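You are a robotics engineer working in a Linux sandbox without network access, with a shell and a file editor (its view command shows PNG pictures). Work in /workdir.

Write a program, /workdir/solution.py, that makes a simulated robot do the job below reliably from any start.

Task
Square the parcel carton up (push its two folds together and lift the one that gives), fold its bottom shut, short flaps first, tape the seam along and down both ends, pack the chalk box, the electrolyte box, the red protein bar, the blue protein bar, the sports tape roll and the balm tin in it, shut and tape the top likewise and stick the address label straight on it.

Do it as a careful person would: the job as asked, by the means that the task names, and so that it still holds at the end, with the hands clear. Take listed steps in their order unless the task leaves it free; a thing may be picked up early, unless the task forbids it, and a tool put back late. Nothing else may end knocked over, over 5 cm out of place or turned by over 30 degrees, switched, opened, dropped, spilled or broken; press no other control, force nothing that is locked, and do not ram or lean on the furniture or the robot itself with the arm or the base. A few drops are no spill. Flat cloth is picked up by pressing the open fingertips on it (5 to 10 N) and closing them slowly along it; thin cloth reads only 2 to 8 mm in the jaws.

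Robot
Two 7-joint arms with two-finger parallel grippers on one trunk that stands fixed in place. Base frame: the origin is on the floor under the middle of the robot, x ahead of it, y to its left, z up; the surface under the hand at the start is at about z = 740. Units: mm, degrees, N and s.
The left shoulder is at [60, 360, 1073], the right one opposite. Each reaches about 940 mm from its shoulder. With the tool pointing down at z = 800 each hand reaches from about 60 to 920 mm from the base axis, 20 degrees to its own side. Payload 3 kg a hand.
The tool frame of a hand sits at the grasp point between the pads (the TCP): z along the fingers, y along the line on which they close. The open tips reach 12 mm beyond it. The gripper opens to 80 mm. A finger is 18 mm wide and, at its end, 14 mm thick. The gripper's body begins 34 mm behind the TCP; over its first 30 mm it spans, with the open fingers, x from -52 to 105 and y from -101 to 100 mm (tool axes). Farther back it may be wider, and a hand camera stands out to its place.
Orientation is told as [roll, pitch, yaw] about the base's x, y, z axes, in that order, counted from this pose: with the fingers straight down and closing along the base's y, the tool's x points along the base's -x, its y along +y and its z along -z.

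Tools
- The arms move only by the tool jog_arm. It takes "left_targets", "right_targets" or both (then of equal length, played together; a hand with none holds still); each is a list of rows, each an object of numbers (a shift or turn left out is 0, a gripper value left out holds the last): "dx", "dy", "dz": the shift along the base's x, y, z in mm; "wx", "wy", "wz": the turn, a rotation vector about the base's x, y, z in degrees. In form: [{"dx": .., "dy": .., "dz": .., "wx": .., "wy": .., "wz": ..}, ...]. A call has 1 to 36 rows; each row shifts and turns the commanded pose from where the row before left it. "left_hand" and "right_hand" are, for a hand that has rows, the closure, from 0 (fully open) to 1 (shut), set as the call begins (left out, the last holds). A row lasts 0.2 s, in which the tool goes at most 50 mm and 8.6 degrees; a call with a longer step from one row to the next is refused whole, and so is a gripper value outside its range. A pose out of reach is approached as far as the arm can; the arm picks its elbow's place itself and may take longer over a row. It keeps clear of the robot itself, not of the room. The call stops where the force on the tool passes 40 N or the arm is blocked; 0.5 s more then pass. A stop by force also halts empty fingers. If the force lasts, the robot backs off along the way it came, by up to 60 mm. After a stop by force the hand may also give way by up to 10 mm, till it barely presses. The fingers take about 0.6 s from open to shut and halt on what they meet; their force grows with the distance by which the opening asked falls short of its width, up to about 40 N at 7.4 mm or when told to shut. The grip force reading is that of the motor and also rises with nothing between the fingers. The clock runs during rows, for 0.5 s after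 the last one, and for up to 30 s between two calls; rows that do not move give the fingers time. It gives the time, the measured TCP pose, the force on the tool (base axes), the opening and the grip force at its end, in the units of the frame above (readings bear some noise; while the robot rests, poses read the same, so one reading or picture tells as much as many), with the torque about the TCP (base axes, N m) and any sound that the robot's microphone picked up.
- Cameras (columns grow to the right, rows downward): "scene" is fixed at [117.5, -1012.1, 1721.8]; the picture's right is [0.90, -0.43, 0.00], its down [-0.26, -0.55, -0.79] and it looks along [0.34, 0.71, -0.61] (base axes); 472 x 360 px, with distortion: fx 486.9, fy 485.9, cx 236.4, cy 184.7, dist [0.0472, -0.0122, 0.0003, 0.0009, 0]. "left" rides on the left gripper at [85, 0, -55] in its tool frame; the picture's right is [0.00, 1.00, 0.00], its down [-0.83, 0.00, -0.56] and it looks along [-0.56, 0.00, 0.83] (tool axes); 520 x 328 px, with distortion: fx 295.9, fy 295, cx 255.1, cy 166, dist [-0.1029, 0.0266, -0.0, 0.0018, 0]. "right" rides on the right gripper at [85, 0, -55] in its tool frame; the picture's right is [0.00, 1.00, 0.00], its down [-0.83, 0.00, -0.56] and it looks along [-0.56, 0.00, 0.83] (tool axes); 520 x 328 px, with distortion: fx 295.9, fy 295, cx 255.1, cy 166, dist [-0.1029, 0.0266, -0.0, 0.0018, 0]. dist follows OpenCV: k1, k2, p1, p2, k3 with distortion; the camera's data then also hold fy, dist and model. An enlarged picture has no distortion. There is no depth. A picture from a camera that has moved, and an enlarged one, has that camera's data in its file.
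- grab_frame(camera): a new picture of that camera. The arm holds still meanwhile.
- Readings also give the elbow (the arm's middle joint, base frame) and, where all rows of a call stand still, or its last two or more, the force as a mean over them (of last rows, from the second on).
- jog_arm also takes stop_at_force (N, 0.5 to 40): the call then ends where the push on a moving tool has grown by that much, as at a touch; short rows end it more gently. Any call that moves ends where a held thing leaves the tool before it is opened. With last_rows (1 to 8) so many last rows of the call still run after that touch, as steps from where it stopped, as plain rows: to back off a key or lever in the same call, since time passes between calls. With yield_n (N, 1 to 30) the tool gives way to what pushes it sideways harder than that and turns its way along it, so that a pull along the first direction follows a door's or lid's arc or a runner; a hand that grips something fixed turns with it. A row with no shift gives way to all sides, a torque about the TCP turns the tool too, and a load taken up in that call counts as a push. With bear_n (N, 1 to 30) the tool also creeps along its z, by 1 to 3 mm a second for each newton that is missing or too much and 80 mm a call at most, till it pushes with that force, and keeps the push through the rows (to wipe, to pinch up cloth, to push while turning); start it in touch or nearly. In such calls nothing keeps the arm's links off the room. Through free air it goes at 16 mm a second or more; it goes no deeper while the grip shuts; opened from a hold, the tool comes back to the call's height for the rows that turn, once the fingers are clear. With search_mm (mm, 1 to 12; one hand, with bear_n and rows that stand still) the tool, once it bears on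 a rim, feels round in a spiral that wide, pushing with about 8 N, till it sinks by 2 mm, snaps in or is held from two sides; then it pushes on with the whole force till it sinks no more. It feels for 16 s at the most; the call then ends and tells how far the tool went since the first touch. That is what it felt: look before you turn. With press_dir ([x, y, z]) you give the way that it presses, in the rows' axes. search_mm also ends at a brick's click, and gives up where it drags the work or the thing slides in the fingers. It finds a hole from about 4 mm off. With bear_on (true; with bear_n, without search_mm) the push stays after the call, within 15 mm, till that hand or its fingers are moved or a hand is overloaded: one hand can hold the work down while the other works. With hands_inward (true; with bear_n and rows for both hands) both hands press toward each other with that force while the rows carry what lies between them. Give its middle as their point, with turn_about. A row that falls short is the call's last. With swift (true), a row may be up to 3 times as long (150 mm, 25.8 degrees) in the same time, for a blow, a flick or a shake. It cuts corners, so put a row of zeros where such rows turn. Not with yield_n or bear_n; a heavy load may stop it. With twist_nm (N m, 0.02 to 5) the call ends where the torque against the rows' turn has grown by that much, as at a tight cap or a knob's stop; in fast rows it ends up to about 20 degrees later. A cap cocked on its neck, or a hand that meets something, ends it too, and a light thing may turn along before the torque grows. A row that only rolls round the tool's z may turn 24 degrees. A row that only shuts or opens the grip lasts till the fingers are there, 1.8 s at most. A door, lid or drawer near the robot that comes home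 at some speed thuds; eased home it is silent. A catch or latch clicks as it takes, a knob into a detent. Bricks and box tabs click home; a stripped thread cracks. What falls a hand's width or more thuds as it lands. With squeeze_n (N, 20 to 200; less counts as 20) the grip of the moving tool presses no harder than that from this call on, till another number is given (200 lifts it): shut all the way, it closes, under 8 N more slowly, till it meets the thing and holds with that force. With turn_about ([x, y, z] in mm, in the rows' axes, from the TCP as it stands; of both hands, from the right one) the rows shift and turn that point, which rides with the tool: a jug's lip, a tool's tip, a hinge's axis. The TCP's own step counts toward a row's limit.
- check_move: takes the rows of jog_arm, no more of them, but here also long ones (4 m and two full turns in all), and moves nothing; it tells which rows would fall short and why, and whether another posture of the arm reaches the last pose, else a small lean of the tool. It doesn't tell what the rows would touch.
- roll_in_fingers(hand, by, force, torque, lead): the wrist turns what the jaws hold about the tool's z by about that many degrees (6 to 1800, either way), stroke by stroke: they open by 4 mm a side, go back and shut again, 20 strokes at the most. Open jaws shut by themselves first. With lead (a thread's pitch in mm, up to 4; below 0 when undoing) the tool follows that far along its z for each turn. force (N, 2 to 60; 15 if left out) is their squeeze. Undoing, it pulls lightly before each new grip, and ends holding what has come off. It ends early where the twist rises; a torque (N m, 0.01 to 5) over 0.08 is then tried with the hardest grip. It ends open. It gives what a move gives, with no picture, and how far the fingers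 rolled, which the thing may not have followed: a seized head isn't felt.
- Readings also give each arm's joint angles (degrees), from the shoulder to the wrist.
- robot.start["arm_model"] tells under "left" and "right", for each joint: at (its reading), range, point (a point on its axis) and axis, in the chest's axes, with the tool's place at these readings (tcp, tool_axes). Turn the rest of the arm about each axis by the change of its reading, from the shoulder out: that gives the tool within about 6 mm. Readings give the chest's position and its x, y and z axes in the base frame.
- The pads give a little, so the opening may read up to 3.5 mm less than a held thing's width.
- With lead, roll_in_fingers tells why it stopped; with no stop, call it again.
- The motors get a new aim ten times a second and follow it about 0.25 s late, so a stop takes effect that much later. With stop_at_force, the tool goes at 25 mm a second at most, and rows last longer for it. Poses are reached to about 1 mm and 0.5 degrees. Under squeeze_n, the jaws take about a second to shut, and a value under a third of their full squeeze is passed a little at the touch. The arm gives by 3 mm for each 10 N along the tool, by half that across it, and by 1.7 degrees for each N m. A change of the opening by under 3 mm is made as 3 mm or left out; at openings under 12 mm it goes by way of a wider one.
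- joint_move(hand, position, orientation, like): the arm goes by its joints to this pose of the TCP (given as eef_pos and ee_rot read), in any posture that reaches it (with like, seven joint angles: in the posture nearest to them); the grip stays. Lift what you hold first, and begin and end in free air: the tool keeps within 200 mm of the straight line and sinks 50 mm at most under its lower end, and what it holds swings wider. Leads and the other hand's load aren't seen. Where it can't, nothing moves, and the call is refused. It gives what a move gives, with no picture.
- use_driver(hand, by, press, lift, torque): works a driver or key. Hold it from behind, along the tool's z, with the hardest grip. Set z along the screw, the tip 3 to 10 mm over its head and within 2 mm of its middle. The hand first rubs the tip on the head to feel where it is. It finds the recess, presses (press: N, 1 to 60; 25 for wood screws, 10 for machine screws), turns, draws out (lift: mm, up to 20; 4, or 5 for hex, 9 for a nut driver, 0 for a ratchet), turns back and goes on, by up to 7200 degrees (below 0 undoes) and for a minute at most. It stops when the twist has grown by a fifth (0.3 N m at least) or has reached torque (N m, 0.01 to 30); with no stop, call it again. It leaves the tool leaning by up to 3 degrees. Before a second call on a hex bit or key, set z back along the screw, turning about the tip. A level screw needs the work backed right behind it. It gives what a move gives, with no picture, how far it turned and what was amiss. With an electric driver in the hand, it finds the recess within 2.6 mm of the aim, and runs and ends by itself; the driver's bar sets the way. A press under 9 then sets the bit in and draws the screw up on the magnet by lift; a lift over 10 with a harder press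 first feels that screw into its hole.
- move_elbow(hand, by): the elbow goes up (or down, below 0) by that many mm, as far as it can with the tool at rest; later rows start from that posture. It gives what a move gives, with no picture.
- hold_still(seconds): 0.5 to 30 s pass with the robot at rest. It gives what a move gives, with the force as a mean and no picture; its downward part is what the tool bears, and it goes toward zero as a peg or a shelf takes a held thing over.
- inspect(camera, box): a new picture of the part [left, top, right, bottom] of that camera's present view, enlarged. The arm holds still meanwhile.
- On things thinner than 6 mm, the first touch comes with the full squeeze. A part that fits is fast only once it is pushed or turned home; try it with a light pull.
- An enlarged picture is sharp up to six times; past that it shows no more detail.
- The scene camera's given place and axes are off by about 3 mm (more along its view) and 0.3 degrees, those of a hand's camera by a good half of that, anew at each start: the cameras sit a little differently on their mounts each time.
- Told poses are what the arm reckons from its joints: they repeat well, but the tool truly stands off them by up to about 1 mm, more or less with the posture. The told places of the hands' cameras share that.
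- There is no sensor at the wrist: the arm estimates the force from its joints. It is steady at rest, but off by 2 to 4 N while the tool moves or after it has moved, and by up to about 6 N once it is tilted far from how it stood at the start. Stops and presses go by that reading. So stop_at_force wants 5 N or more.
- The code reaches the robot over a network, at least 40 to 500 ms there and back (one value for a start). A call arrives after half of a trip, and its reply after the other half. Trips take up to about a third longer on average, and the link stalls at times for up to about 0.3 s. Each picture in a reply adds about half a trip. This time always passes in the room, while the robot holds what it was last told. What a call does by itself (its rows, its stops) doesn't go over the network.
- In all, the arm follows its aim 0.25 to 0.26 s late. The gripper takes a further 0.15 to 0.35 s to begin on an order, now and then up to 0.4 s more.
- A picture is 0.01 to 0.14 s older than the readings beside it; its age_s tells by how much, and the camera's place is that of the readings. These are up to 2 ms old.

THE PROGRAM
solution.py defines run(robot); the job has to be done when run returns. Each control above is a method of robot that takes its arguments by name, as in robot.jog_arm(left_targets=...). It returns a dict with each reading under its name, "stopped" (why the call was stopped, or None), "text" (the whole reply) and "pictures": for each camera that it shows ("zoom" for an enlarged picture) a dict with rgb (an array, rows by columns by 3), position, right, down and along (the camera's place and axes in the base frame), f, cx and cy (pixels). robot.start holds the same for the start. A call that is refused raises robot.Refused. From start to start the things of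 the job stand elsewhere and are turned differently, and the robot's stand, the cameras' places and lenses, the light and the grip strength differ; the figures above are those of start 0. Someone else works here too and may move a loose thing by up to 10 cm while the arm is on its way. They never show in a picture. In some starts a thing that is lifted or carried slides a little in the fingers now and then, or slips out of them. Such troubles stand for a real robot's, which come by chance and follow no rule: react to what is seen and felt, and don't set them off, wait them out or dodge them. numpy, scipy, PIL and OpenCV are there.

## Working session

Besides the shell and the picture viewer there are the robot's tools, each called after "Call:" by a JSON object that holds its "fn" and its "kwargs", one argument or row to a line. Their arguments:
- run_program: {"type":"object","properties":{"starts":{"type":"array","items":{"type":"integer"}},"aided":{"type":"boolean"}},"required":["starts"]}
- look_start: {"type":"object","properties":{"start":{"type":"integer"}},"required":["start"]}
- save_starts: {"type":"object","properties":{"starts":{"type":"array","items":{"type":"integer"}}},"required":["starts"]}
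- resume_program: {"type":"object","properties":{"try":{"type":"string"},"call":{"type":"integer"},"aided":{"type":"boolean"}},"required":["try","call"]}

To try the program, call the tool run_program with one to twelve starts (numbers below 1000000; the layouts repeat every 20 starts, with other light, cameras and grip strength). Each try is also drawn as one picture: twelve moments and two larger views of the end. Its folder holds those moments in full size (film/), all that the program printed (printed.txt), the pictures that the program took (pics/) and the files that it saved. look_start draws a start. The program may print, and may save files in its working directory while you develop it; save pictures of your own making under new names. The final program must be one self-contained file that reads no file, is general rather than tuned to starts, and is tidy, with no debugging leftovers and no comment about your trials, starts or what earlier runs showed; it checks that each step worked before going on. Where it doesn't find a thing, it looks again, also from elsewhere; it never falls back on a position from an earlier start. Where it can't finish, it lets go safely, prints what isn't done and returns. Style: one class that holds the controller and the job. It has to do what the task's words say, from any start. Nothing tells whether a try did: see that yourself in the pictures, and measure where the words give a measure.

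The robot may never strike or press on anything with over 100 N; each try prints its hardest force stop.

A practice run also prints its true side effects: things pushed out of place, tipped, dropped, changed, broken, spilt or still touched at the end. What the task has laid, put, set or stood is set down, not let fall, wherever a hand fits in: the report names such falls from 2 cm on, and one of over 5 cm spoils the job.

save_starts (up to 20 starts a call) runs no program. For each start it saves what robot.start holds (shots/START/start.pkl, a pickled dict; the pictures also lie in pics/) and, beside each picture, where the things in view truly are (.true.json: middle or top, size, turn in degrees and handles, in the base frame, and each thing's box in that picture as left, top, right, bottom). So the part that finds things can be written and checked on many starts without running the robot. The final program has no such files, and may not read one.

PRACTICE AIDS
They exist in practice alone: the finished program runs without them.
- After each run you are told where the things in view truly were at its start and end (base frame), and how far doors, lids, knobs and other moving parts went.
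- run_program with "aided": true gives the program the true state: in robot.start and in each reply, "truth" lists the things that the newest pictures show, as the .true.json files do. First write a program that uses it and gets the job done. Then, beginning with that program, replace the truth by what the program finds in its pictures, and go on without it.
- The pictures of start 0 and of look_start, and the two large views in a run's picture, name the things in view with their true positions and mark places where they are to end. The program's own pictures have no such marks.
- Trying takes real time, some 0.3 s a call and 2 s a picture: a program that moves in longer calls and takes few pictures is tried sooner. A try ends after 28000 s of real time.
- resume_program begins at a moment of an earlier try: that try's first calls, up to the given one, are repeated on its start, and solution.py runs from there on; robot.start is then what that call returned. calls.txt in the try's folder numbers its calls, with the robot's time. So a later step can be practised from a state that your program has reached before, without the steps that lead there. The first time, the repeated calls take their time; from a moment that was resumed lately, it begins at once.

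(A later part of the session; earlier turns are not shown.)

View /tmp/scene_0.png

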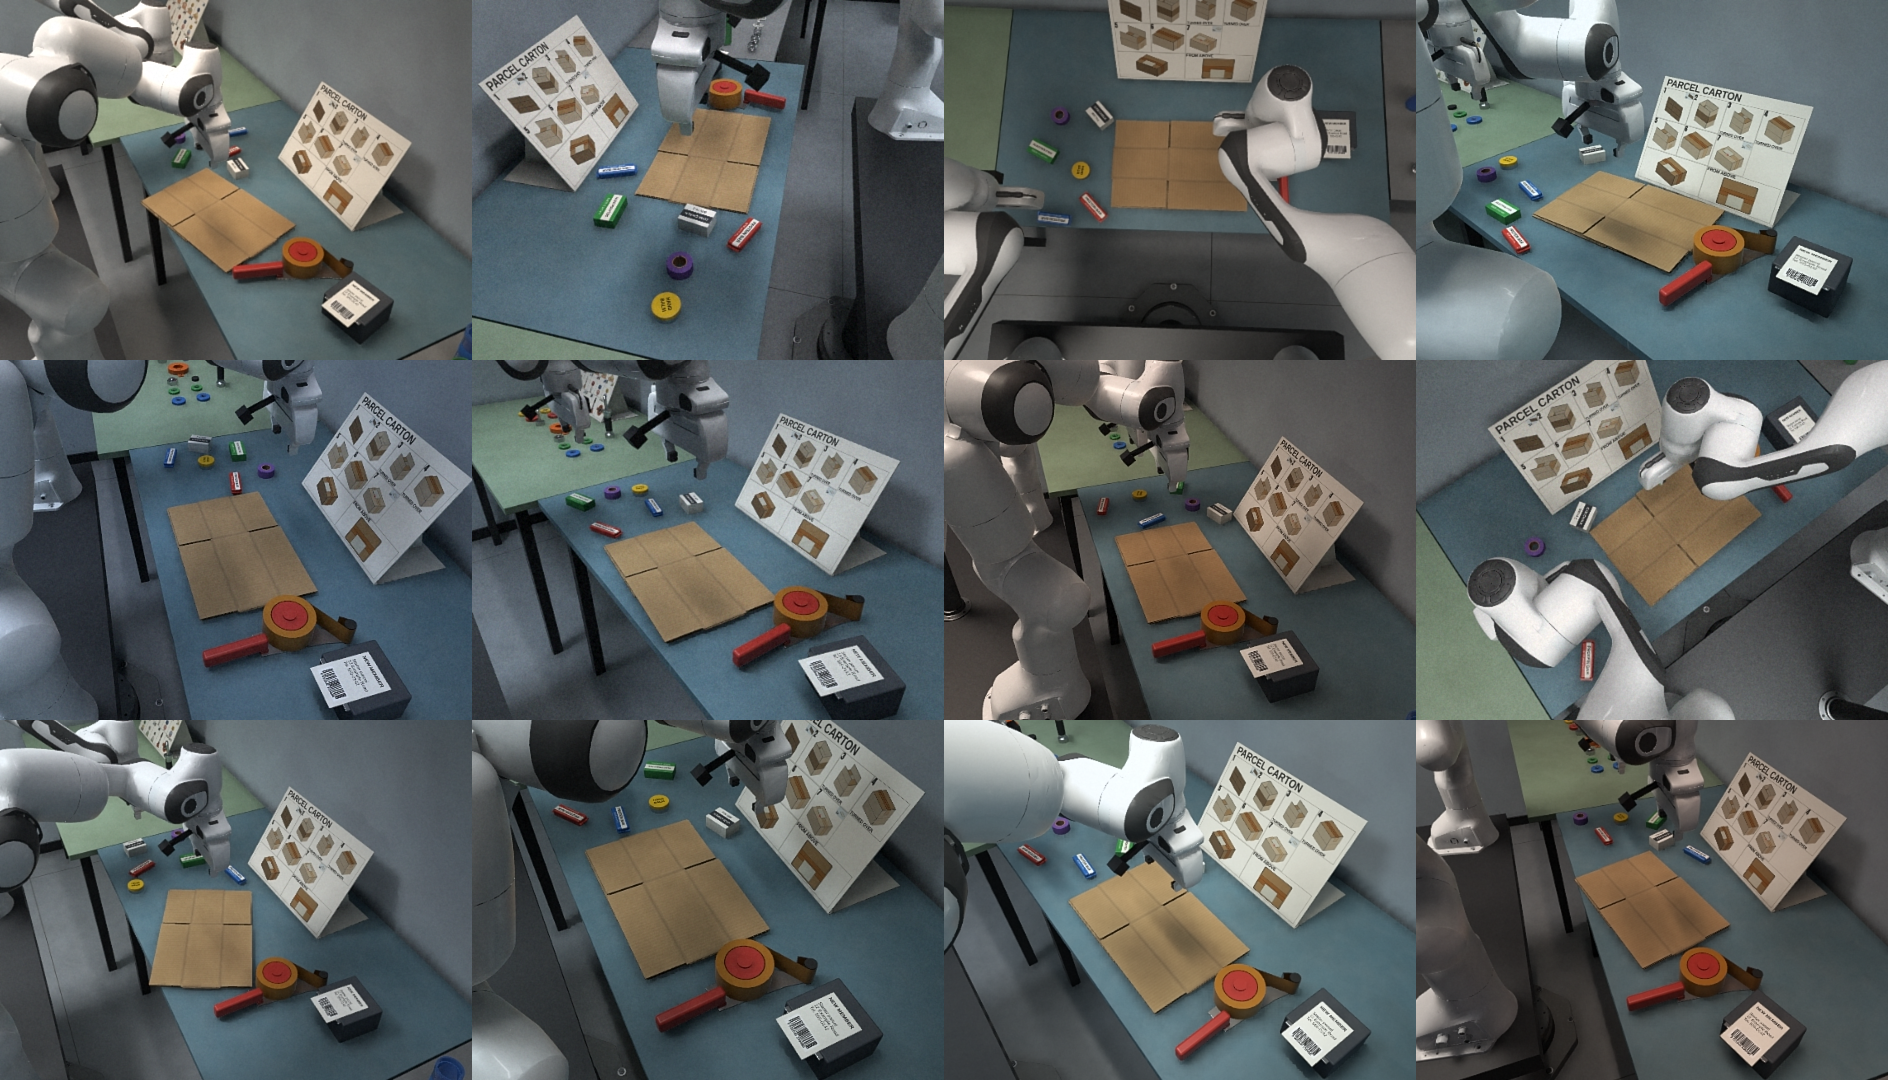

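View /tmp/s0.png

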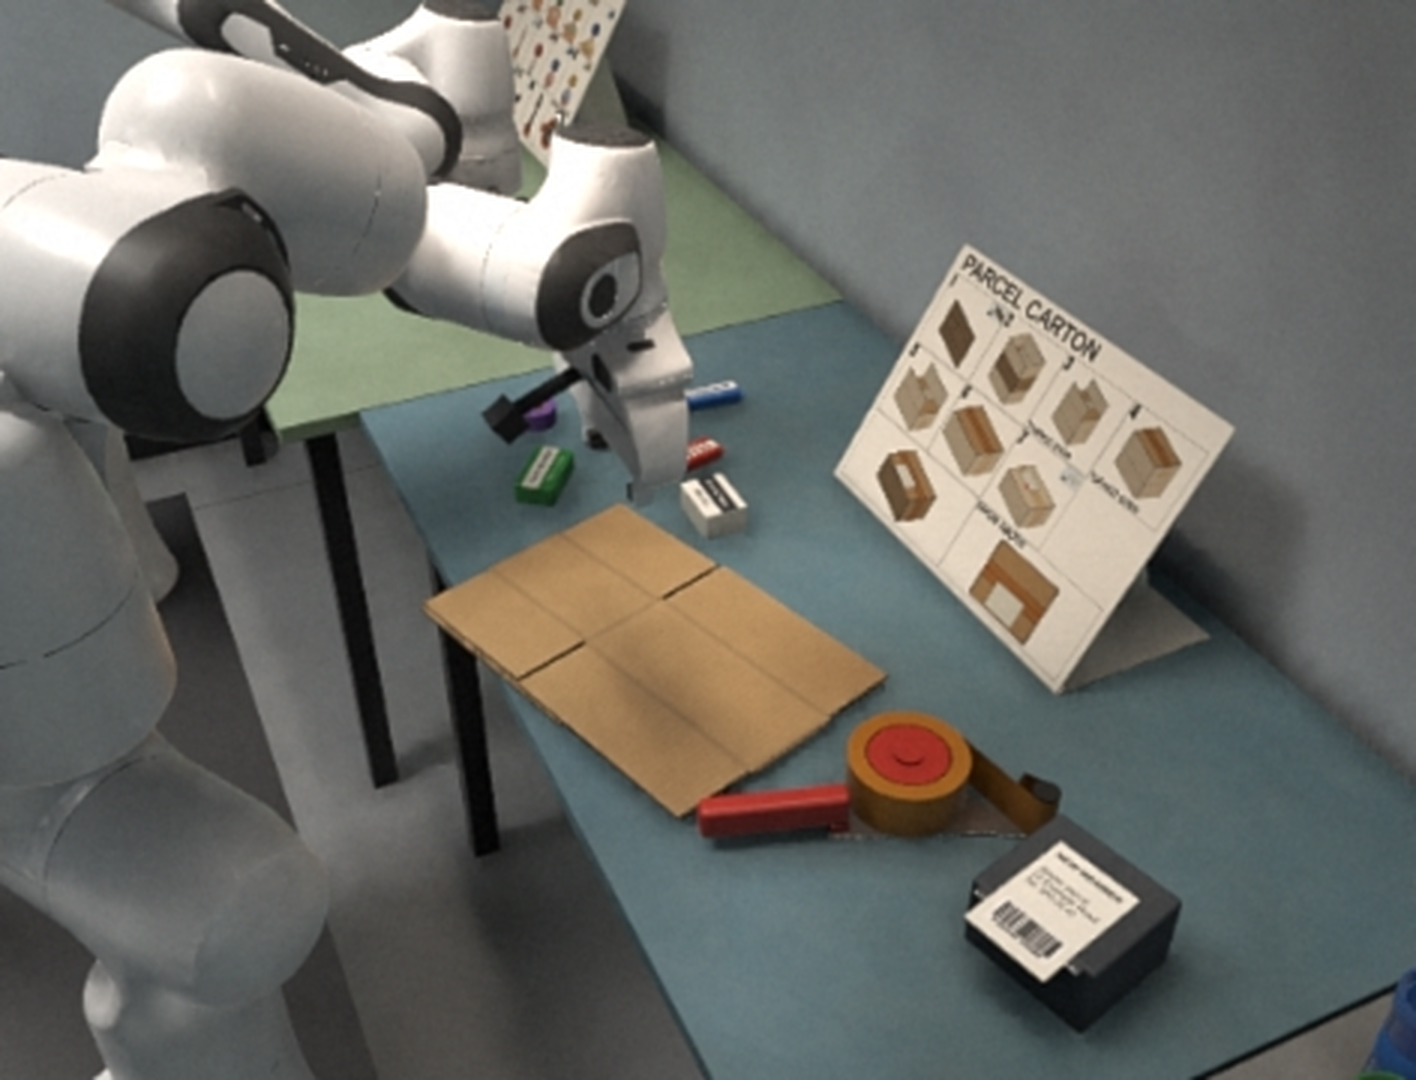

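```bash
cd /workdir && python3 -c "
import json,pickle,numpy as np
names=set()
for i in range(20):
    T={}
    for c in ['scene','left','right']:
        for t in json.load(open(f'shots/{i}/pics/000_{c}.true.json'))['things']:
            T[t['name']]=t; names.add(t['name'])
    d=pickle.load(open(f'shots/{i}/start.pkl','rb'))
    print('---',i,'L',d['left_eef_pos'],'R',d['right_eef_pos'],'cam',d['pictures']['scene']['position'], d['pictures']['scene']['f'], d['chest position'])
    for n,t in T.items():
        if 'moves' in t: continue
        print('   ',n,t.get('centre',t.get('top')),t.get('size'),t.get('yaw'))
print(names)
"
```

```text
--- 0 L [503.9, 349.6, 1001.4] R [481.1, -63.1, 1034.0] cam [  117.5 -1012.1  1721.8] 486.9 [-0.0, -0.0, 1073.2]
    parcel carton [511.0, 104.0, 742.0] [240.0, 101.0, 4.0] -73.0
    chalk box [691.0, 191.0, 757.0] [70.0, 50.0, 34.0] -91.0
    parcel carton inside [469.0, 91.0, 828.0] [228.0, 158.0] -73.0
    electrolyte box [543.0, 334.0, 753.0] [82.0, 46.0, 26.0] 51.0
    red protein bar [706.0, 300.0, 749.0] [90.0, 32.0, 19.0] -167.0
    blue protein bar [786.0, 417.0, 749.0] [90.0, 32.0, 19.0] -5.0
    sports tape roll [580.0, 470.0, 752.0] [52.0, 52.0, 25.0] 17.0
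    balm tin [642.0, 392.0, 751.0] [52.0, 52.0, 22.0] 94.0
    address label [665.0, -468.0, 815.0] [76.0, 114.0, 0.0] -75.0
--- 1 L [491.4, 240.7, 1069.8] R [601.9, -169.3, 1002.2] cam [ 337.8  778.8 1401.4] 410.8 [0.1, -0.2, 1073.1]
    parcel carton [546.0, 3.0, 742.0] [240.0, 101.0, 4.0] -90.0
    chalk box [511.0, 180.0, 757.0] [70.0, 50.0, 34.0] -9.0
    parcel carton inside [501.0, 3.0, 828.0] [228.0, 158.0] -90.0
    electrolyte box [708.0, 193.0, 753.0] [82.0, 46.0, 26.0] 92.0
    red protein bar [404.0, 189.0, 749.0] [90.0, 32.0, 19.0] 68.0
    blue protein bar [753.0, 55.0, 749.0] [90.0, 32.0, 19.0] 24.0
    sports tape roll [513.0, 303.0, 752.0] [52.0, 52.0, 25.0] 113.0
    balm tin [510.0, 398.0, 751.0] [52.0, 52.0, 22.0] 117.0
    red tape gun [530.0, -363.0, 769.0] [307.0, 125.0, 58.0] -13.0
--- 2 L [472.2, 351.9, 1066.1] R [652.4, -191.9, 1021.7] cam [ 381.4  -21.7 1876.6] 381.7 [0.1, -0.1, 1073.0]
    parcel carton [638.0, 65.0, 742.0] [240.0, 101.0, 4.0] -90.0
    chalk box [781.0, 230.0, 757.0] [70.0, 50.0, 34.0] -137.0
    parcel carton inside [593.0, 65.0, 828.0] [228.0, 158.0] -90.0
    electrolyte box [664.0, 394.0, 753.0] [82.0, 46.0, 26.0] -116.0
    red protein bar [500.0, 233.0, 749.0] [90.0, 32.0, 19.0] -135.0
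    blue protein bar [462.0, 345.0, 749.0] [90.0, 32.0, 19.0] 85.0
    sports tape roll [777.0, 352.0, 752.0] [52.0, 52.0, 25.0] -139.0
    balm tin [608.0, 276.0, 751.0] [52.0, 52.0, 22.0] 174.0
    address label [713.0, -465.0, 815.0] [76.0, 114.0, 0.0] -90.0
    red tape gun [637.0, -306.0, 769.0] [307.0, 125.0, 58.0] 2.0
    label feeder [739.0, -465.0, 777.0] [120.0, 118.0, 75.0] -90.0
--- 3 L [431.1, 283.3, 1036.7] R [506.3, -106.1, 992.9] cam [ -27.1 -720.  1381.6] 438.1 [-0.1, 0.1, 1073.1]
    parcel carton [602.0, 20.0, 742.0] [240.0, 101.0, 4.0] -81.0
    chalk box [758.0, 235.0, 757.0] [70.0, 50.0, 34.0] 157.0
    parcel carton inside [558.0, 13.0, 828.0] [228.0, 158.0] -81.0
    electrolyte box [404.0, 171.0, 753.0] [82.0, 46.0, 26.0] -87.0
    red protein bar [363.0, 53.0, 749.0] [90.0, 32.0, 19.0] -101.0
    blue protein bar [512.0, 212.0, 749.0] [90.0, 32.0, 19.0] 79.0
    sports tape roll [477.0, 374.0, 752.0] [52.0, 52.0, 25.0] 87.0
    balm tin [559.0, 391.0, 751.0] [52.0, 52.0, 22.0] 105.0
    address label [641.0, -514.0, 815.0] [76.0, 114.0, 0.0] -85.0
--- 4 L [486.8, 492.5, 1053.9] R [607.6, -2.8, 1023.8] cam [ 264.5 -777.3 1495.9] 428.7 [-0.1, 0.0, 1073.1]
    parcel carton [488.0, 65.0, 742.0] [240.0, 101.0, 4.0] -90.0
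    chalk box [519.0, 475.0, 757.0] [70.0, 50.0, 34.0] 150.0
    parcel carton inside [443.0, 65.0, 828.0] [228.0, 158.0] -90.0
    electrolyte box [626.0, 402.0, 753.0] [82.0, 46.0, 26.0] -99.0
    red protein bar [570.0, 239.0, 749.0] [90.0, 32.0, 19.0] -102.0
    blue protein bar [410.0, 431.0, 749.0] [90.0, 32.0, 19.0] -109.0
    sports tape roll [677.0, 268.0, 752.0] [52.0, 52.0, 25.0] -38.0
    balm tin [513.0, 369.0, 751.0] [52.0, 52.0, 22.0] -104.0
    address label [563.0, -465.0, 815.0] [76.0, 114.0, 0.0] -90.0
    leaflet [857.0, -25.0, 873.0] [420.0, 193.0, 265.0] -90.0
--- 5 L [511.7, 299.2, 1011.9] R [556.3, -171.3, 1082.5] cam [ 167.8 -803.4 1397.2] 443.8 [-0.0, 0.0, 1072.9]
    parcel carton [620.0, 30.0, 742.0] [240.0, 101.0, 4.0] -96.0
    chalk box [808.0, 212.0, 757.0] [70.0, 50.0, 34.0] 80.0
    parcel carton inside [575.0, 35.0, 828.0] [228.0, 158.0] -96.0
    electrolyte box [538.0, 422.0, 753.0] [82.0, 46.0, 26.0] -69.0
    red protein bar [535.0, 228.0, 749.0] [90.0, 32.0, 19.0] 115.0
    blue protein bar [708.0, 267.0, 749.0] [90.0, 32.0, 19.0] -101.0
    sports tape roll [645.0, 424.0, 752.0] [52.0, 52.0, 25.0] -83.0
    balm tin [727.0, 390.0, 751.0] [52.0, 52.0, 22.0] 159.0
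    address label [633.0, -514.0, 815.0] [76.0, 114.0, 0.0] -107.0
--- 6 L [417.7, 300.3, 988.9] R [406.8, -55.0, 1063.4] cam [   99.7 -1071.8  1646.8] 486.9 [0.1, 0.0, 1073.0]
    parcel carton [438.0, 65.0, 742.0] [240.0, 101.0, 4.0] -90.0
    chalk box [661.0, 186.0, 757.0] [70.0, 50.0, 34.0] 110.0
    parcel carton inside [393.0, 65.0, 828.0] [228.0, 158.0] -90.0
    electrolyte box [588.0, 417.0, 753.0] [82.0, 46.0, 26.0] 66.0
    red protein bar [304.0, 367.0, 749.0] [90.0, 32.0, 19.0] 71.0
    blue protein bar [439.0, 227.0, 749.0] [90.0, 32.0, 19.0] 19.0
    sports tape roll [598.0, 275.0, 752.0] [52.0, 52.0, 25.0] 23.0
    balm tin [440.0, 392.0, 751.0] [52.0, 52.0, 22.0] -114.0
    address label [513.0, -465.0, 815.0] [76.0, 114.0, 0.0] -90.0
--- 7 L [430.4, 407.4, 1008.5] R [514.3, -3.7, 978.8] cam [ 225.4  282.2 1855.2] 413.3 [-0.2, -0.2, 1072.9]
    parcel carton [456.0, 113.0, 742.0] [240.0, 101.0, 4.0] -87.0
    chalk box [623.0, 224.0, 757.0] [70.0, 50.0, 34.0] 122.0
    parcel carton inside [411.0, 110.0, 828.0] [228.0, 158.0] -87.0
    electrolyte box [390.0, 329.0, 753.0] [82.0, 46.0, 26.0] 46.0
    red protein bar [302.0, 433.0, 749.0] [90.0, 32.0, 19.0] 143.0
    blue protein bar [395.0, 511.0, 749.0] [90.0, 32.0, 19.0] -84.0
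    sports tape roll [633.0, 379.0, 752.0] [52.0, 52.0, 25.0] -94.0
    balm tin [520.0, 412.0, 751.0] [52.0, 52.0, 22.0] -19.0
    address label [458.0, -406.0, 815.0] [76.0, 114.0, 0.0] -94.0
--- 8 L [548.9, 339.1, 986.5] R [601.3, -124.0, 1072.2] cam [  250.8 -1011.6  1772. ] 486.9 [-0.1, -0.1, 1073.0]
    parcel carton [661.0, 30.0, 742.0] [240.0, 101.0, 4.0] -117.0
    chalk box [561.0, 460.0, 757.0] [70.0, 50.0, 34.0] -175.0
    parcel carton inside [621.0, 50.0, 828.0] [228.0, 158.0] -117.0
    electrolyte box [722.0, 309.0, 753.0] [82.0, 46.0, 26.0] 175.0
    red protein bar [549.0, 341.0, 749.0] [90.0, 32.0, 19.0] 23.0
    blue protein bar [822.0, 171.0, 749.0] [90.0, 32.0, 19.0] -81.0
    sports tape roll [732.0, 475.0, 752.0] [52.0, 52.0, 25.0] 108.0
    balm tin [500.0, 251.0, 751.0] [52.0, 52.0, 22.0] -15.0
    address label [794.0, -465.0, 815.0] [76.0, 114.0, 0.0] -93.0
--- 9 L [418.2, 434.0, 1014.5] R [590.3, -12.2, 981.0] cam [ 189.2 -672.5 1538.6] 486.9 [0.2, -0.1, 1073.0]
    parcel carton [438.0, 115.0, 742.0] [240.0, 101.0, 4.0] -90.0
    chalk box [640.0, 169.0, 757.0] [70.0, 50.0, 34.0] 108.0
    parcel carton inside [393.0, 115.0, 828.0] [228.0, 158.0] -90.0
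    electrolyte box [589.0, 455.0, 753.0] [82.0, 46.0, 26.0] 145.0
    red protein bar [308.0, 375.0, 749.0] [90.0, 32.0, 19.0] 122.0
    blue protein bar [417.0, 302.0, 749.0] [90.0, 32.0, 19.0] -99.0
    sports tape roll [390.0, 461.0, 752.0] [52.0, 52.0, 25.0] 96.0
    balm tin [529.0, 316.0, 751.0] [52.0, 52.0, 22.0] -11.0
    address label [513.0, -415.0, 815.0] [76.0, 114.0, 0.0] -90.0
    leaflet [807.0, 25.0, 873.0] [420.0, 193.0, 265.0] -90.0
--- 10 L [445.1, 275.5, 1072.0] R [573.8, -142.1, 1003.4] cam [ 240.  -659.7 1608.8] 434.7 [0.0, 0.1, 1073.1]
    parcel carton [588.0, 15.0, 742.0] [240.0, 101.0, 4.0] -90.0
    chalk box [784.0, 39.0, 757.0] [70.0, 50.0, 34.0] 159.0
    parcel carton inside [543.0, 15.0, 828.0] [228.0, 158.0] -90.0
    electrolyte box [683.0, 218.0, 753.0] [82.0, 46.0, 26.0] -129.0
    red protein bar [449.0, 349.0, 749.0] [90.0, 32.0, 19.0] 103.0
    blue protein bar [548.0, 220.0, 749.0] [90.0, 32.0, 19.0] -94.0
    sports tape roll [573.0, 413.0, 752.0] [52.0, 52.0, 25.0] -169.0
    balm tin [742.0, 323.0, 751.0] [52.0, 52.0, 22.0] -67.0
    address label [663.0, -515.0, 815.0] [76.0, 114.0, 0.0] -90.0
    red tape gun [587.0, -356.0, 769.0] [307.0, 125.0, 58.0] 2.0
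--- 11 L [535.6, 222.4, 997.8] R [535.1, -230.6, 1057.6] cam [ 260.8 -922.2 1526.7] 395.2 [0.0, 0.1, 1072.9]
    parcel carton [492.0, -54.0, 742.0] [240.0, 101.0, 4.0] -77.0
    chalk box [649.0, 121.0, 757.0] [70.0, 50.0, 34.0] -161.0
    parcel carton inside [449.0, -64.0, 828.0] [228.0, 158.0] -77.0
    electrolyte box [674.0, 249.0, 753.0] [82.0, 46.0, 26.0] 44.0
    red protein bar [470.0, 218.0, 749.0] [90.0, 32.0, 19.0] 99.0
    blue protein bar [731.0, 18.0, 749.0] [90.0, 32.0, 19.0] -64.0
    sports tape roll [417.0, 349.0, 752.0] [52.0, 52.0, 25.0] -122.0
    balm tin [555.0, 301.0, 751.0] [52.0, 52.0, 22.0] 106.0
    address label [570.0, -622.0, 815.0] [76.0, 114.0, 0.0] -68.0
--- 12 L [524.6, 331.5, 1050.0] R [556.1, -125.6, 1079.8] cam [ 144.9 -692.5 1522.5] 408.6 [0.0, 0.1, 1072.9]
    parcel carton [588.0, 37.0, 742.0] [240.0, 101.0, 4.0] -81.0
    chalk box [737.0, 275.0, 757.0] [70.0, 50.0, 34.0] -23.0
    parcel carton inside [544.0, 29.0, 828.0] [228.0, 158.0] -81.0
    electrolyte box [505.0, 341.0, 753.0] [82.0, 46.0, 26.0] -173.0
    red protein bar [508.0, 217.0, 749.0] [90.0, 32.0, 19.0] 21.0
    blue protein bar [616.0, 245.0, 749.0] [90.0, 32.0, 19.0] -115.0
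    sports tape roll [565.0, 428.0, 752.0] [52.0, 52.0, 25.0] -73.0
    balm tin [877.0, 270.0, 751.0] [52.0, 52.0, 22.0] 40.0
    address label [777.0, -462.0, 815.0] [76.0, 114.0, 0.0] -122.0
--- 13 L [443.8, 423.0, 1058.0] R [407.8, -44.4, 1053.8] cam [ 231.4 -726.2 1595.9] 437.6 [0.1, 0.1, 1073.2]
    parcel carton [391.0, 59.0, 742.0] [240.0, 101.0, 4.0] -85.0
    chalk box [428.0, 339.0, 757.0] [70.0, 50.0, 34.0] 5.0
    parcel carton inside [347.0, 55.0, 828.0] [228.0, 158.0] -85.0
    electrolyte box [609.0, -71.0, 753.0] [82.0, 46.0, 26.0] 123.0
    red protein bar [468.0, 274.0, 749.0] [90.0, 32.0, 19.0] 178.0
    blue protein bar [556.0, 387.0, 749.0] [90.0, 32.0, 19.0] 158.0
    sports tape roll [416.0, 454.0, 752.0] [52.0, 52.0, 25.0] 99.0
    balm tin [301.0, 271.0, 751.0] [52.0, 52.0, 22.0] -42.0
    address label [549.0, -471.0, 815.0] [76.0, 114.0, 0.0] -87.0
--- 14 L [406.5, 473.1, 1055.4] R [653.8, -46.5, 1066.9] cam [-161.  1186.5 2122.4] 486.9 [-0.1, -0.0, 1073.0]
    parcel carton [491.0, 128.0, 742.0] [240.0, 101.0, 4.0] -75.0
    chalk box [382.0, 434.0, 757.0] [70.0, 50.0, 34.0] 142.0
    parcel carton inside [448.0, 116.0, 828.0] [228.0, 158.0] -75.0
    electrolyte box [708.0, 189.0, 753.0] [82.0, 46.0, 26.0] -12.0
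    red protein bar [738.0, 461.0, 749.0] [90.0, 32.0, 19.0] 39.0
    blue protein bar [533.0, 369.0, 749.0] [90.0, 32.0, 19.0] -64.0
    sports tape roll [433.0, 574.0, 752.0] [52.0, 52.0, 25.0] 76.0
    balm tin [542.0, 520.0, 751.0] [52.0, 52.0, 22.0] 114.0
    address label [562.0, -397.0, 815.0] [76.0, 114.0, 0.0] -70.0
    red tape gun [613.0, -200.0, 769.0] [307.0, 125.0, 58.0] -5.0
    leaflet [914.0, 96.0, 873.0] [420.0, 193.0, 265.0] -93.0
--- 15 L [468.8, 300.2, 982.5] R [666.9, -190.2, 1059.8] cam [ 447.7 -818.  1530. ] 334.0 [-0.0, -0.1, 1073.2]
    parcel carton [551.0, -26.0, 742.0] [240.0, 101.0, 4.0] -58.0
    chalk box [803.0, 107.0, 757.0] [70.0, 50.0, 34.0] -80.0
    parcel carton inside [513.0, -50.0, 828.0] [228.0, 158.0] -58.0
    electrolyte box [591.0, 251.0, 753.0] [82.0, 46.0, 26.0] 12.0
    red protein bar [687.0, 169.0, 749.0] [90.0, 32.0, 19.0] -88.0
    blue protein bar [665.0, 428.0, 749.0] [90.0, 32.0, 19.0] -173.0
    sports tape roll [441.0, 266.0, 752.0] [52.0, 52.0, 25.0] 55.0
    balm tin [491.0, 371.0, 751.0] [52.0, 52.0, 22.0] 150.0
    address label [545.0, -510.0, 815.0] [76.0, 114.0, 0.0] -111.0
    red tape gun [673.0, -353.0, 769.0] [307.0, 125.0, 58.0] 3.0
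--- 16 L [435.4, 365.0, 997.6] R [554.0, -37.3, 1066.9] cam [-284.6  983.5 2152.4] 486.9 [-0.1, 0.2, 1073.0]
    parcel carton [488.0, 65.0, 742.0] [240.0, 101.0, 4.0] -90.0
    chalk box [370.0, 416.0, 757.0] [70.0, 50.0, 34.0] 121.0
    parcel carton inside [443.0, 65.0, 828.0] [228.0, 158.0] -90.0
    electrolyte box [720.0, 254.0, 753.0] [82.0, 46.0, 26.0] 173.0
    red protein bar [347.0, 294.0, 749.0] [90.0, 32.0, 19.0] 64.0
    blue protein bar [645.0, 397.0, 749.0] [90.0, 32.0, 19.0] 117.0
    sports tape roll [460.0, 467.0, 752.0] [52.0, 52.0, 25.0] -81.0
    balm tin [559.0, 424.0, 751.0] [52.0, 52.0, 22.0] 13.0
    address label [563.0, -465.0, 815.0] [76.0, 114.0, 0.0] -90.0
--- 17 L [406.6, 396.1, 988.8] R [610.9, 3.2, 983.5] cam [ 255.    96.1 1931.7] 338.0 [-0.0, -0.1, 1073.1]
    parcel carton [537.0, 99.0, 742.0] [240.0, 101.0, 4.0] -93.0
    chalk box [700.0, 521.0, 757.0] [70.0, 50.0, 34.0] 96.0
    parcel carton inside [492.0, 101.0, 828.0] [228.0, 158.0] -93.0
    electrolyte box [640.0, 416.0, 753.0] [82.0, 46.0, 26.0] 168.0
    red protein bar [500.0, 342.0, 749.0] [90.0, 32.0, 19.0] -165.0
    blue protein bar [442.0, 434.0, 749.0] [90.0, 32.0, 19.0] -62.0
    sports tape roll [656.0, 265.0, 752.0] [52.0, 52.0, 25.0] -57.0
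    balm tin [532.0, 481.0, 751.0] [52.0, 52.0, 22.0] 86.0
    address label [645.0, -463.0, 815.0] [76.0, 114.0, 0.0] -73.0
    leaflet [866.0, 47.0, 873.0] [420.0, 193.0, 265.0] -89.0
--- 18 L [441.8, 304.5, 1019.7] R [481.3, -62.4, 1010.2] cam [ -223.3 -1319.5  1910.1] 486.9 [0.1, -0.1, 1073.1]
    parcel carton [532.0, 140.0, 742.0] [240.0, 101.0, 4.0] -83.0
    chalk box [754.0, 200.0, 757.0] [70.0, 50.0, 34.0] 104.0
    parcel carton inside [487.0, 135.0, 828.0] [228.0, 158.0] -83.0
    electrolyte box [747.0, 308.0, 753.0] [82.0, 46.0, 26.0] 172.0
    red protein bar [758.0, 43.0, 749.0] [90.0, 32.0, 19.0] 81.0
    blue protein bar [461.0, 391.0, 749.0] [90.0, 32.0, 19.0] 127.0
    sports tape roll [568.0, 330.0, 752.0] [52.0, 52.0, 25.0] -148.0
    balm tin [664.0, 421.0, 751.0] [52.0, 52.0, 22.0] -153.0
    address label [691.0, -513.0, 815.0] [76.0, 114.0, 0.0] -108.0
--- 19 L [413.7, 382.8, 980.9] R [589.0, -36.7, 1036.9] cam [  96.2 -774.3 1437.4] 414.9 [-0.0, 0.1, 1073.1]
    parcel carton [531.0, 112.0, 742.0] [240.0, 101.0, 4.0] -79.0
    chalk box [749.0, 205.0, 757.0] [70.0, 50.0, 34.0] -147.0
    parcel carton inside [488.0, 103.0, 828.0] [228.0, 158.0] -79.0
    electrolyte box [423.0, 409.0, 753.0] [82.0, 46.0, 26.0] 93.0
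    red protein bar [402.0, 268.0, 749.0] [90.0, 32.0, 19.0] -124.0
    blue protein bar [639.0, 383.0, 749.0] [90.0, 32.0, 19.0] -178.0
    sports tape roll [336.0, 393.0, 752.0] [52.0, 52.0, 25.0] -133.0
    balm tin [533.0, 442.0, 751.0] [52.0, 52.0, 22.0] 87.0
    address label [655.0, -490.0, 815.0] [76.0, 114.0, 0.0] -85.0
    leaflet [839.0, -98.0, 873.0] [420.0, 193.0, 265.0] -92.0
{'balm tin', 'parcel carton', 'parcel carton front bottom flap', 'parcel carton back bottom flap', 'sports tape roll', 'electrolyte box', 'parcel carton back wall', 'red protein bar', 'label feeder', 'parcel carton front top flap', 'parcel carton left wall', 'parcel carton inside', 'blue protein bar', 'leaflet', 'parcel carton back top flap', 'red tape gun', 'chalk box', 'address label', 'parcel carton right top flap', 'parcel carton right wall', 'parcel carton left top flap', 'parcel carton left bottom flap', 'parcel carton right bottom flap'}
```

View /tmp/scene_1.png

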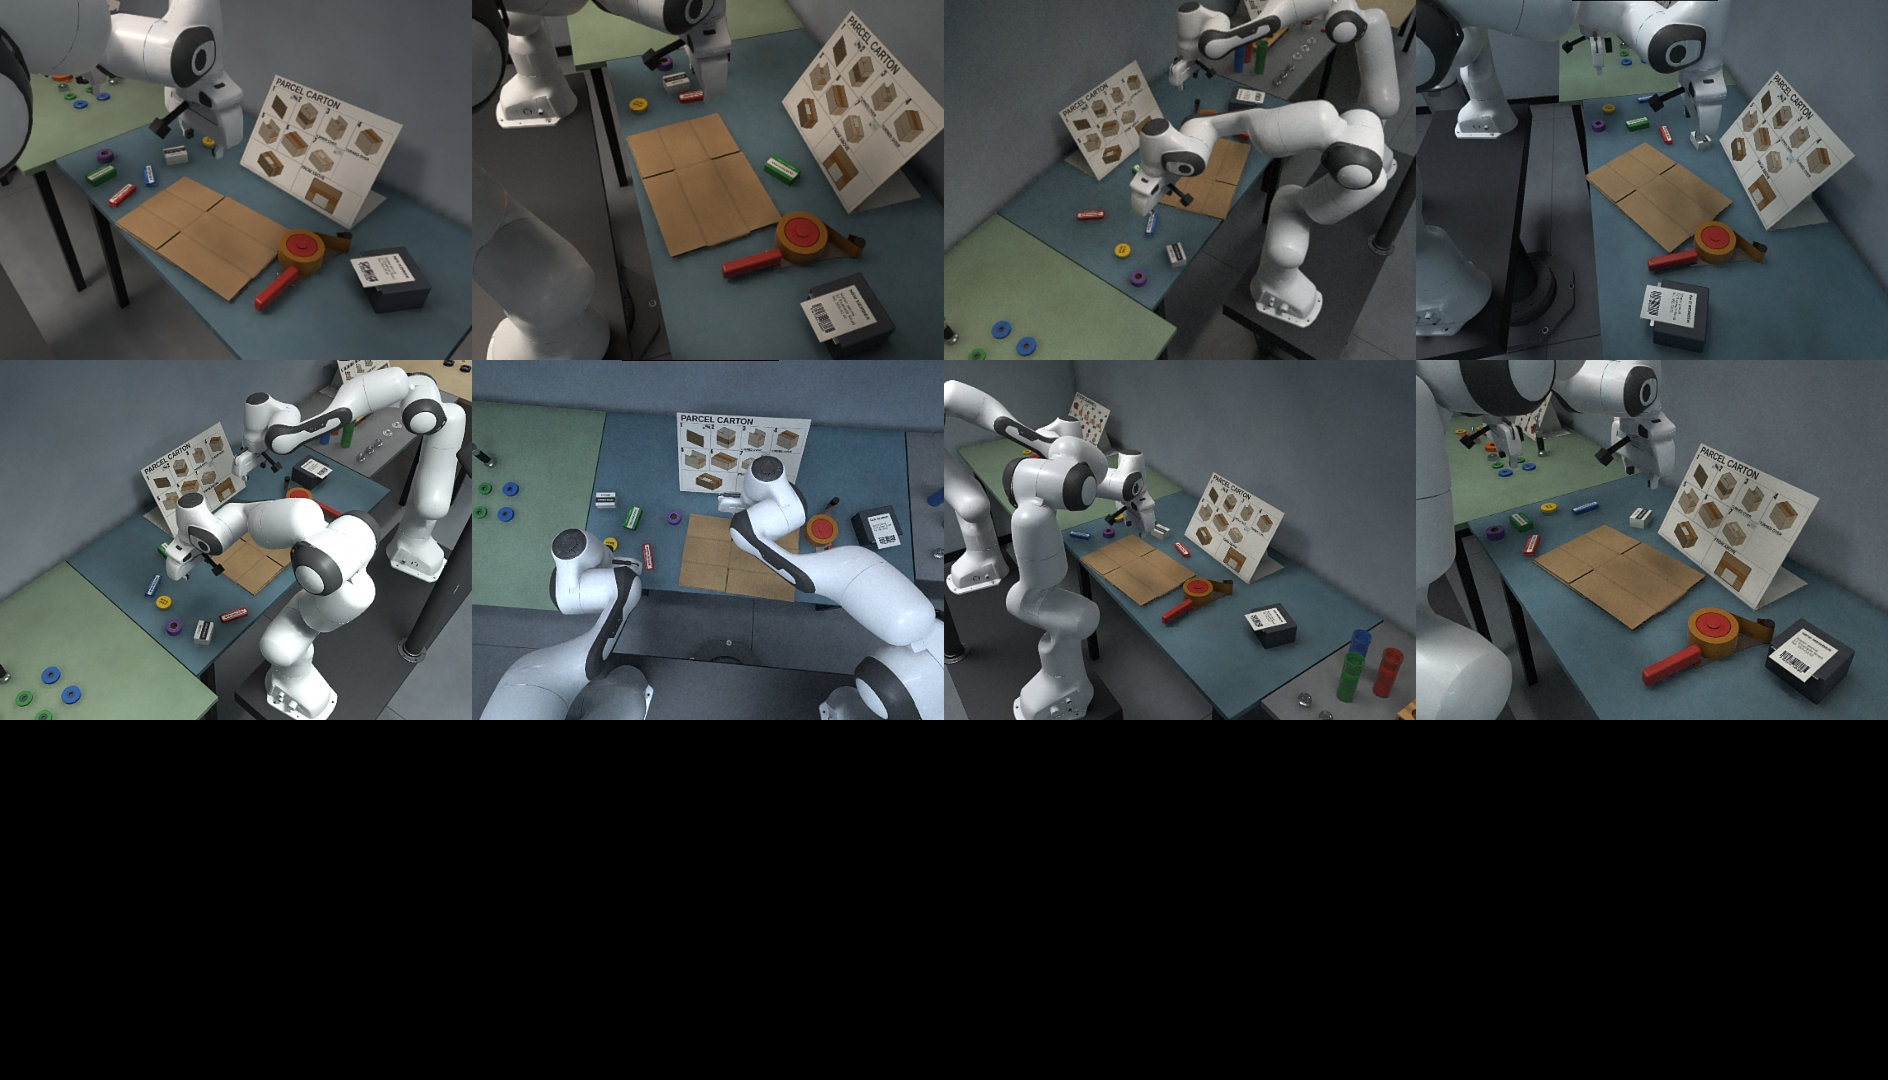

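```bash
mkdir -p /workdir/dev && cd /workdir && cat > dev/base.py <<'EOF'
import numpy as np, cv2, json, os, time
from scipy.spatial.transform import Rotation as Rot
from PIL import Image
R0=np.diag([-1.,1.,-1.])
def rot(axis,deg):
    a=np.array({'x':[1,0,0],'y':[0,1,0],'z':[0,0,1]}[axis] if isinstance(axis,str) else axis,float)
    return Rot.from_rotvec(a/np.linalg.norm(a)*np.radians(deg)).as_matrix()
def rpy(r,p,y): return Rot.from_euler('xyz',[r,p,y],degrees=True).as_matrix()@R0
def to_rpy(R): return Rot.from_matrix(R@R0.T).as_euler('xyz',degrees=True)
def V(*a): return np.array(a,float)
def unit(v):
    v=np.array(v,float); return v/np.linalg.norm(v)
def frame(z,y):
    z=unit(z); y=np.array(y,float); y=unit(y-z*(y@z)); return np.column_stack([np.cross(y,z),y,z])
CAM_P=V(85,0,-55); CAM_A=unit([-0.56,0,0.83])
class B:
    def __init__(s,robot):
        s.r=robot; s.last=robot.start; s.n=0
    def pos(s,h): return np.array(s.last[h+'_eef_pos'],float)
    def ori(s,h): return rpy(*s.last[h+'_ee_rot'])
    def force(s,h): return np.array(s.last[h+'_wrist_force'],float)
    def rows(s,p,R,path):
        out=[]
        for q,Q in path:
            d=q-p; w=Rot.from_matrix(Q@R.T).as_rotvec(degrees=True)
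            out.append(dict(dx=float(d[0]),dy=float(d[1]),dz=float(d[2]),wx=float(w[0]),wy=float(w[1]),wz=float(w[2])))
            p,R=q,Q
        return out
    def go(s,step=45,turn=8,grip=None,show=False,**kw):
        """left=[(p,R),...], right=[(p,R),...]"""
        ways={h:kw.pop(h) for h in ('left','right') if h in kw}
        ways={h:(w if isinstance(w,list) else [w]) for h,w in ways.items()}
        cur={h:(s.pos(h),s.ori(h)) for h in ways}
        start=dict(cur); paths={h:[] for h in ways}
        for k in range(max(len(w) for w in ways.values())):
            n=1; seg={}
            for h,w in ways.items():
                p,R=cur[h]; q,Q=w[min(k,len(w)-1)]
                q=p if q is None else np.array(q,float); Q=R if Q is None else Q
                rv=Rot.from_matrix(Q@R.T).as_rotvec()
                n=max(n,int(np.ceil(np.linalg.norm(q-p)/step)),int(np.ceil(np.degrees(np.linalg.norm(rv))/turn)))
                seg[h]=(p,R,q,rv); cur[h]=(q,Q)
            for h,(p,R,q,rv) in seg.items():
                paths[h]+=[(p+(q-p)*i/n,Rot.from_rotvec(rv*i/n).as_matrix()@R) for i in range(1,n+1)]
        rows={h:s.rows(*start[h],paths[h]) for h in ways}
        N=len(next(iter(rows.values())))
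        for i in range(0,N,36):
            a={h+'_targets':rows[h][i:i+36] for h in ways}
            for h,g in (grip or {}).items(): a[h+'_hand']=g
            s.last=s.r.jog_arm(**a,**kw)
            if s.last['stopped']:
                print('STOPPED',s.last['stopped']); break
        if show: s.say()
        return s.last
    def say(s,tag=''):
        L=s.last
        print(tag,'t',L['clock'],*[f"| {h[0]} p{L[h+'_eef_pos']} r{L[h+'_ee_rot']} F{L[h+'_wrist_force']} o{L[h+'_opening']}" for h in ('left','right')])
    def grip(s,h,g,n=4,**kw):
        s.last=s.r.jog_arm(**{h+'_targets':[{}]*n,h+'_hand':g},**kw); return s.last
    def snap(s,cam,name,box=None):
        rep=s.r.grab_frame(camera=cam) if box is None else s.r.inspect(camera=cam,box=box)
        pic=rep['pictures'][cam if box is None else 'zoom']
        Image.fromarray(pic['rgb']).save(f'{name}.png')
        json.dump({k:(v.tolist() if isinstance(v,np.ndarray) else v) for k,v in pic.items() if k!='rgb'},open(f'{name}.json','w'))
        s.truth=rep.get('truth')
        return pic
    def aim(s,h,target,along,dist,right=(0,1,0)):
        """tool pose so that the hand camera looks along `along` at target"""
        C=frame(along,right); Ct=frame(CAM_A,[0,1,0]); R=C@Ct.T
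        return np.array(target)-unit(along)*dist-R@CAM_P,R
EOF
cat > dev/e1.py <<'EOF'
def run(robot):
    b=B(robot)
    print(os.getcwd(), os.listdir('.'), os.path.exists('/workdir/dev'))
    print(robot.start.keys())
    t=time.time()
    b.go(right=b.aim('right',V(857,-25,873),V(1,0,-0.75),420),show=True)
    print(b.last['text'], b.last['pictures'].keys(), time.time()-t)
    t=time.time()
    b.snap('right','leaf')
    print('snap',time.time()-t)
    for i,box in enumerate([[60,0,270,170],[250,0,460,170],[60,150,270,320],[250,150,460,320]]):
        p=b.snap('right',f'leaf{i}',box); print(p['rgb'].shape, {k:v for k,v in p.items() if k!='rgb'})
    g=V(487,-306,760)
    b.go(right=b.aim('right',g,V(0.0,0,-1),330),show=True)
    b.snap('right','gun_top'); print(json.dumps(b.truth))
    b.snap('right','gun_top_z',[160,0,360,328])
    b.go(right=b.aim('right',V(590,-465,800),V(0.4,0,-1),260),show=True)
    b.snap('right','feeder'); print(json.dumps(b.truth))
    b.snap('right','feeder_z',[130,40,390,260])
EOF
cat dev/base.py dev/e1.py > solution.py
```

```text
(no output)
```

Call:
{"fn": "run_program", "kwargs": {
  "starts": [4],
  "aided": true
}}

```text
start 4: the program ran to its end; ended at 10 s after 12 calls; force stops 0; side effects: none; picture: runs/003_start4/film.png
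truly, at the start (base frame, mm): parcel carton middle [488.0, 65.0, 742.0], turned -90.0 degrees; chalk box middle [519.0, 475.0, 757.0], turned 150.0 degrees; parcel carton inside top [443.0, 65.0, 828.0], turned -90.0 degrees; electrolyte box middle [626.0, 402.0, 753.0], turned -99.0 degrees; red protein bar middle [570.0, 239.0, 749.0], turned -102.0 degrees; blue protein bar middle [410.0, 431.0, 749.0], turned -109.0 degrees; sports tape roll middle [677.0, 268.0, 752.0], turned -38.0 degrees; balm tin middle [513.0, 369.0, 751.0], turned -104.0 degrees; address label middle [563.0, -465.0, 815.0], turned -90.0 degrees; parcel carton front top flap middle [582.0, 65.0, 742.0], turned to 0.0 degrees (shut 90.0, open 0.0); parcel carton back top flap middle [582.0, -105.0, 752.0], turned to 0.0 degrees (shut 90.0, open 0.0); parcel carton left top flap middle [578.0, 100.0, 749.0], turned to 0.0 degrees (shut 90.0, open 0.0); parcel carton right top flap middle [578.0, -140.0, 745.0], turned to -0.0 degrees (shut 90.0, open 0.0); parcel carton back wall middle [488.0, -105.0, 752.0], turned to 178.0 degrees (shut 90.0, open 0.0); leaflet middle [857.0, -25.0, 873.0], turned -90.0 degrees; parcel carton left wall middle [488.0, 100.0, 749.0], turned to 2.0 degrees (shut 90.0, open 0.0)
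truly, at the end (base frame, mm): parcel carton middle [488.0, 65.0, 742.0], turned -90.0 degrees; chalk box middle [519.0, 475.0, 757.0], turned 150.0 degrees; parcel carton inside top [443.0, 65.0, 828.0], turned -90.0 degrees; electrolyte box middle [626.0, 402.0, 753.0], turned -99.0 degrees; red protein bar middle [570.0, 239.0, 749.0], turned -102.0 degrees; blue protein bar middle [410.0, 431.0, 749.0], turned -109.0 degrees; sports tape roll middle [677.0, 268.0, 752.0], turned -38.0 degrees; balm tin middle [513.0, 369.0, 751.0], turned -104.0 degrees; address label middle [563.0, -465.0, 815.0], turned -90.0 degrees; label feeder middle [589.0, -465.0, 777.0], turned -90.0 degrees; red tape gun middle [487.0, -306.0, 769.0], turned 2.0 degrees; blue shaker cup middle [703.0, -733.0, 817.0], turned -90.0 degrees; whisk ball middle [498.0, -728.0, 757.0], turned -90.0 degrees; green shaker cup middle [613.0, -778.0, 817.0], turned -90.0 degrees; parcel carton right top flap middle [578.0, -140.0, 745.0], turned to -0.0 degrees (shut 90.0, open 0.0); parcel carton right wall middle [488.0, -140.0, 745.0], turned to 2.0 degrees (shut 90.0, open 0.0)
truly, parts that move: parcel carton front top flap turns from 90 (shut) to 0 (open) degrees: 0 at the start, 0 to 0 on the way, 0 at the end; parcel carton back top flap turns from 90 (shut) to 0 (open) degrees: 0 at the start, 0 to 0 on the way, 0 at the end; parcel carton left top flap turns from 90 (shut) to 0 (open) degrees: 0 at the start, 0 to 0 on the way, 0 at the end; parcel carton right top flap turns from 90 (shut) to 0 (open) degrees: -0 at the start, -0 to -0 on the way, -0 at the end; parcel carton back wall turns from 90 (shut) to 0 (open) degrees: 178 at the start, 178 to 178 on the way, 178 at the end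; parcel carton left wall turns from 90 (shut) to 0 (open) degrees: 2 at the start, 2 to 2 on the way, 2 at the end; parcel carton right wall turns from 90 (shut) to 0 (open) degrees: 2 at the start, 2 to 2 on the way, 2 at the end; parcel carton right bottom flap turns from 90 (shut) to 0 (open) degrees: -0 at the start, -0 to -0 on the way, -0 at the end
| r p[565.0, -465.5, 969.5] r[0.2, 12.2, 0.3] F[-0.4, -0.2, -0.1] o79.9
[{"name": "parcel carton", "centre": [488.0, 65.0, 742.0], "size": [240.0, 101.0, 4.0], "yaw": -90.0, "tilt": 0, "foot_top_z": [740.0, 743.0]}, {"name": "chalk box", "centre": [519.0, 475.0, 757.0], "size": [70.0, 50.0, 34.0], "yaw": 150.0, "tilt": 0, "foot_top_z": [740.0, 774.0]}, {"name": "parcel carton inside", "top": [443.0, 65.0, 828.0], "size": [228.0, 158.0], "yaw": -90.0}, {"name": "electrolyte box", "centre": [626.0, 402.0, 753.0], "size": [82.0, 46.0, 26.0], "yaw": -99.0, "tilt": 0, "foot_top_z": [740.0, 766.0]}, {"name": "red protein bar", "centre": [570.0, 239.0, 749.0], "size": [90.0, 32.0, 19.0], "yaw": -102.0, "tilt": 0, "foot_top_z": [740.0, 759.0]}, {"name": "blue protein bar", "centre": [410.0, 431.0, 749.0], "size": [90.0, 32.0, 19.0], "yaw": -109.0, "tilt": 0, "foot_top_z": [740.0, 759.0]}, {"name": "sports tape roll", "centre": [677.0, 268.0, 752.0], "size": [52.0, 52.0, 25.0], "yaw": -38.0, "tilt": 0, "foot_top_z": [740.0, 765.0]}, {"name": "balm tin", "centre": [513.0, 369.0, 751.0], "size": [52.0, 52.0, 22.0], "yaw": -104.0, "tilt": 0, "foot_top_z": [740.0, 762.0]}, {"name": "address label", "centre": [563.0, -465.0, 815.0], "size": [76.0, 114.0, 0.0], "yaw": -90.0, "tilt": 0, "foot_top_z": [814.0, 816.0]}, {"name": "label feeder", "centre": [589.0, -465.0, 777.0], "size": [120.0, 118.0, 75.0], "yaw": -90.0, "tilt": 0, "foot_top_z":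 [740.0, 815.0]}, {"name": "red tape gun", "centre": [487.0, -306.0, 769.0], "size": [307.0, 125.0, 58.0], "yaw": 2.0, "tilt": 0, "foot_top_z": [740.0, 798.0], "handles": [[394.0, -327.0, 769.0]]}, {"name": "blue shaker cup", "centre": [703.0, -733.0, 817.0], "size": [52.0, 52.0, 155.0], "yaw": -90.0, "tilt": 0, "foot_top_z": [740.0, 895.0]}, {"name": "whisk ball", "centre": [498.0, -728.0, 757.0], "size": [36.0, 34.0, 34.0], "yaw": -90.0, "tilt": 0, "foot_top_z": [740.0, 774.0]}, {"name": "green shaker cup", "centre": [613.0, -778.0, 817.0], "size": [52.0, 52.0, 155.0], "yaw": -90.0, "tilt": 0, "foot_top_z": [740.0, 895.0]}, {"name": "parcel carton right top flap", "centre": [578.0, -140.0, 745.0], "handles": [[613.0, -140.0, 745.0]], "moves": "turns", "axis": [0.0, -1.0, 0.03], "pivot": [535.0, -140.0, 745.0], "now": -0.0, "shut_open": [90.0, 0.0]}, {"name": "parcel carton right wall", "centre": [488.0, -140.0, 745.0], "moves": "turns", "axis": [-1.0, 0.0, 0.0], "pivot": [488.0, -55.0, 743.0], "now": 2.0, "shut_open": [90.0, 0.0]}]
```

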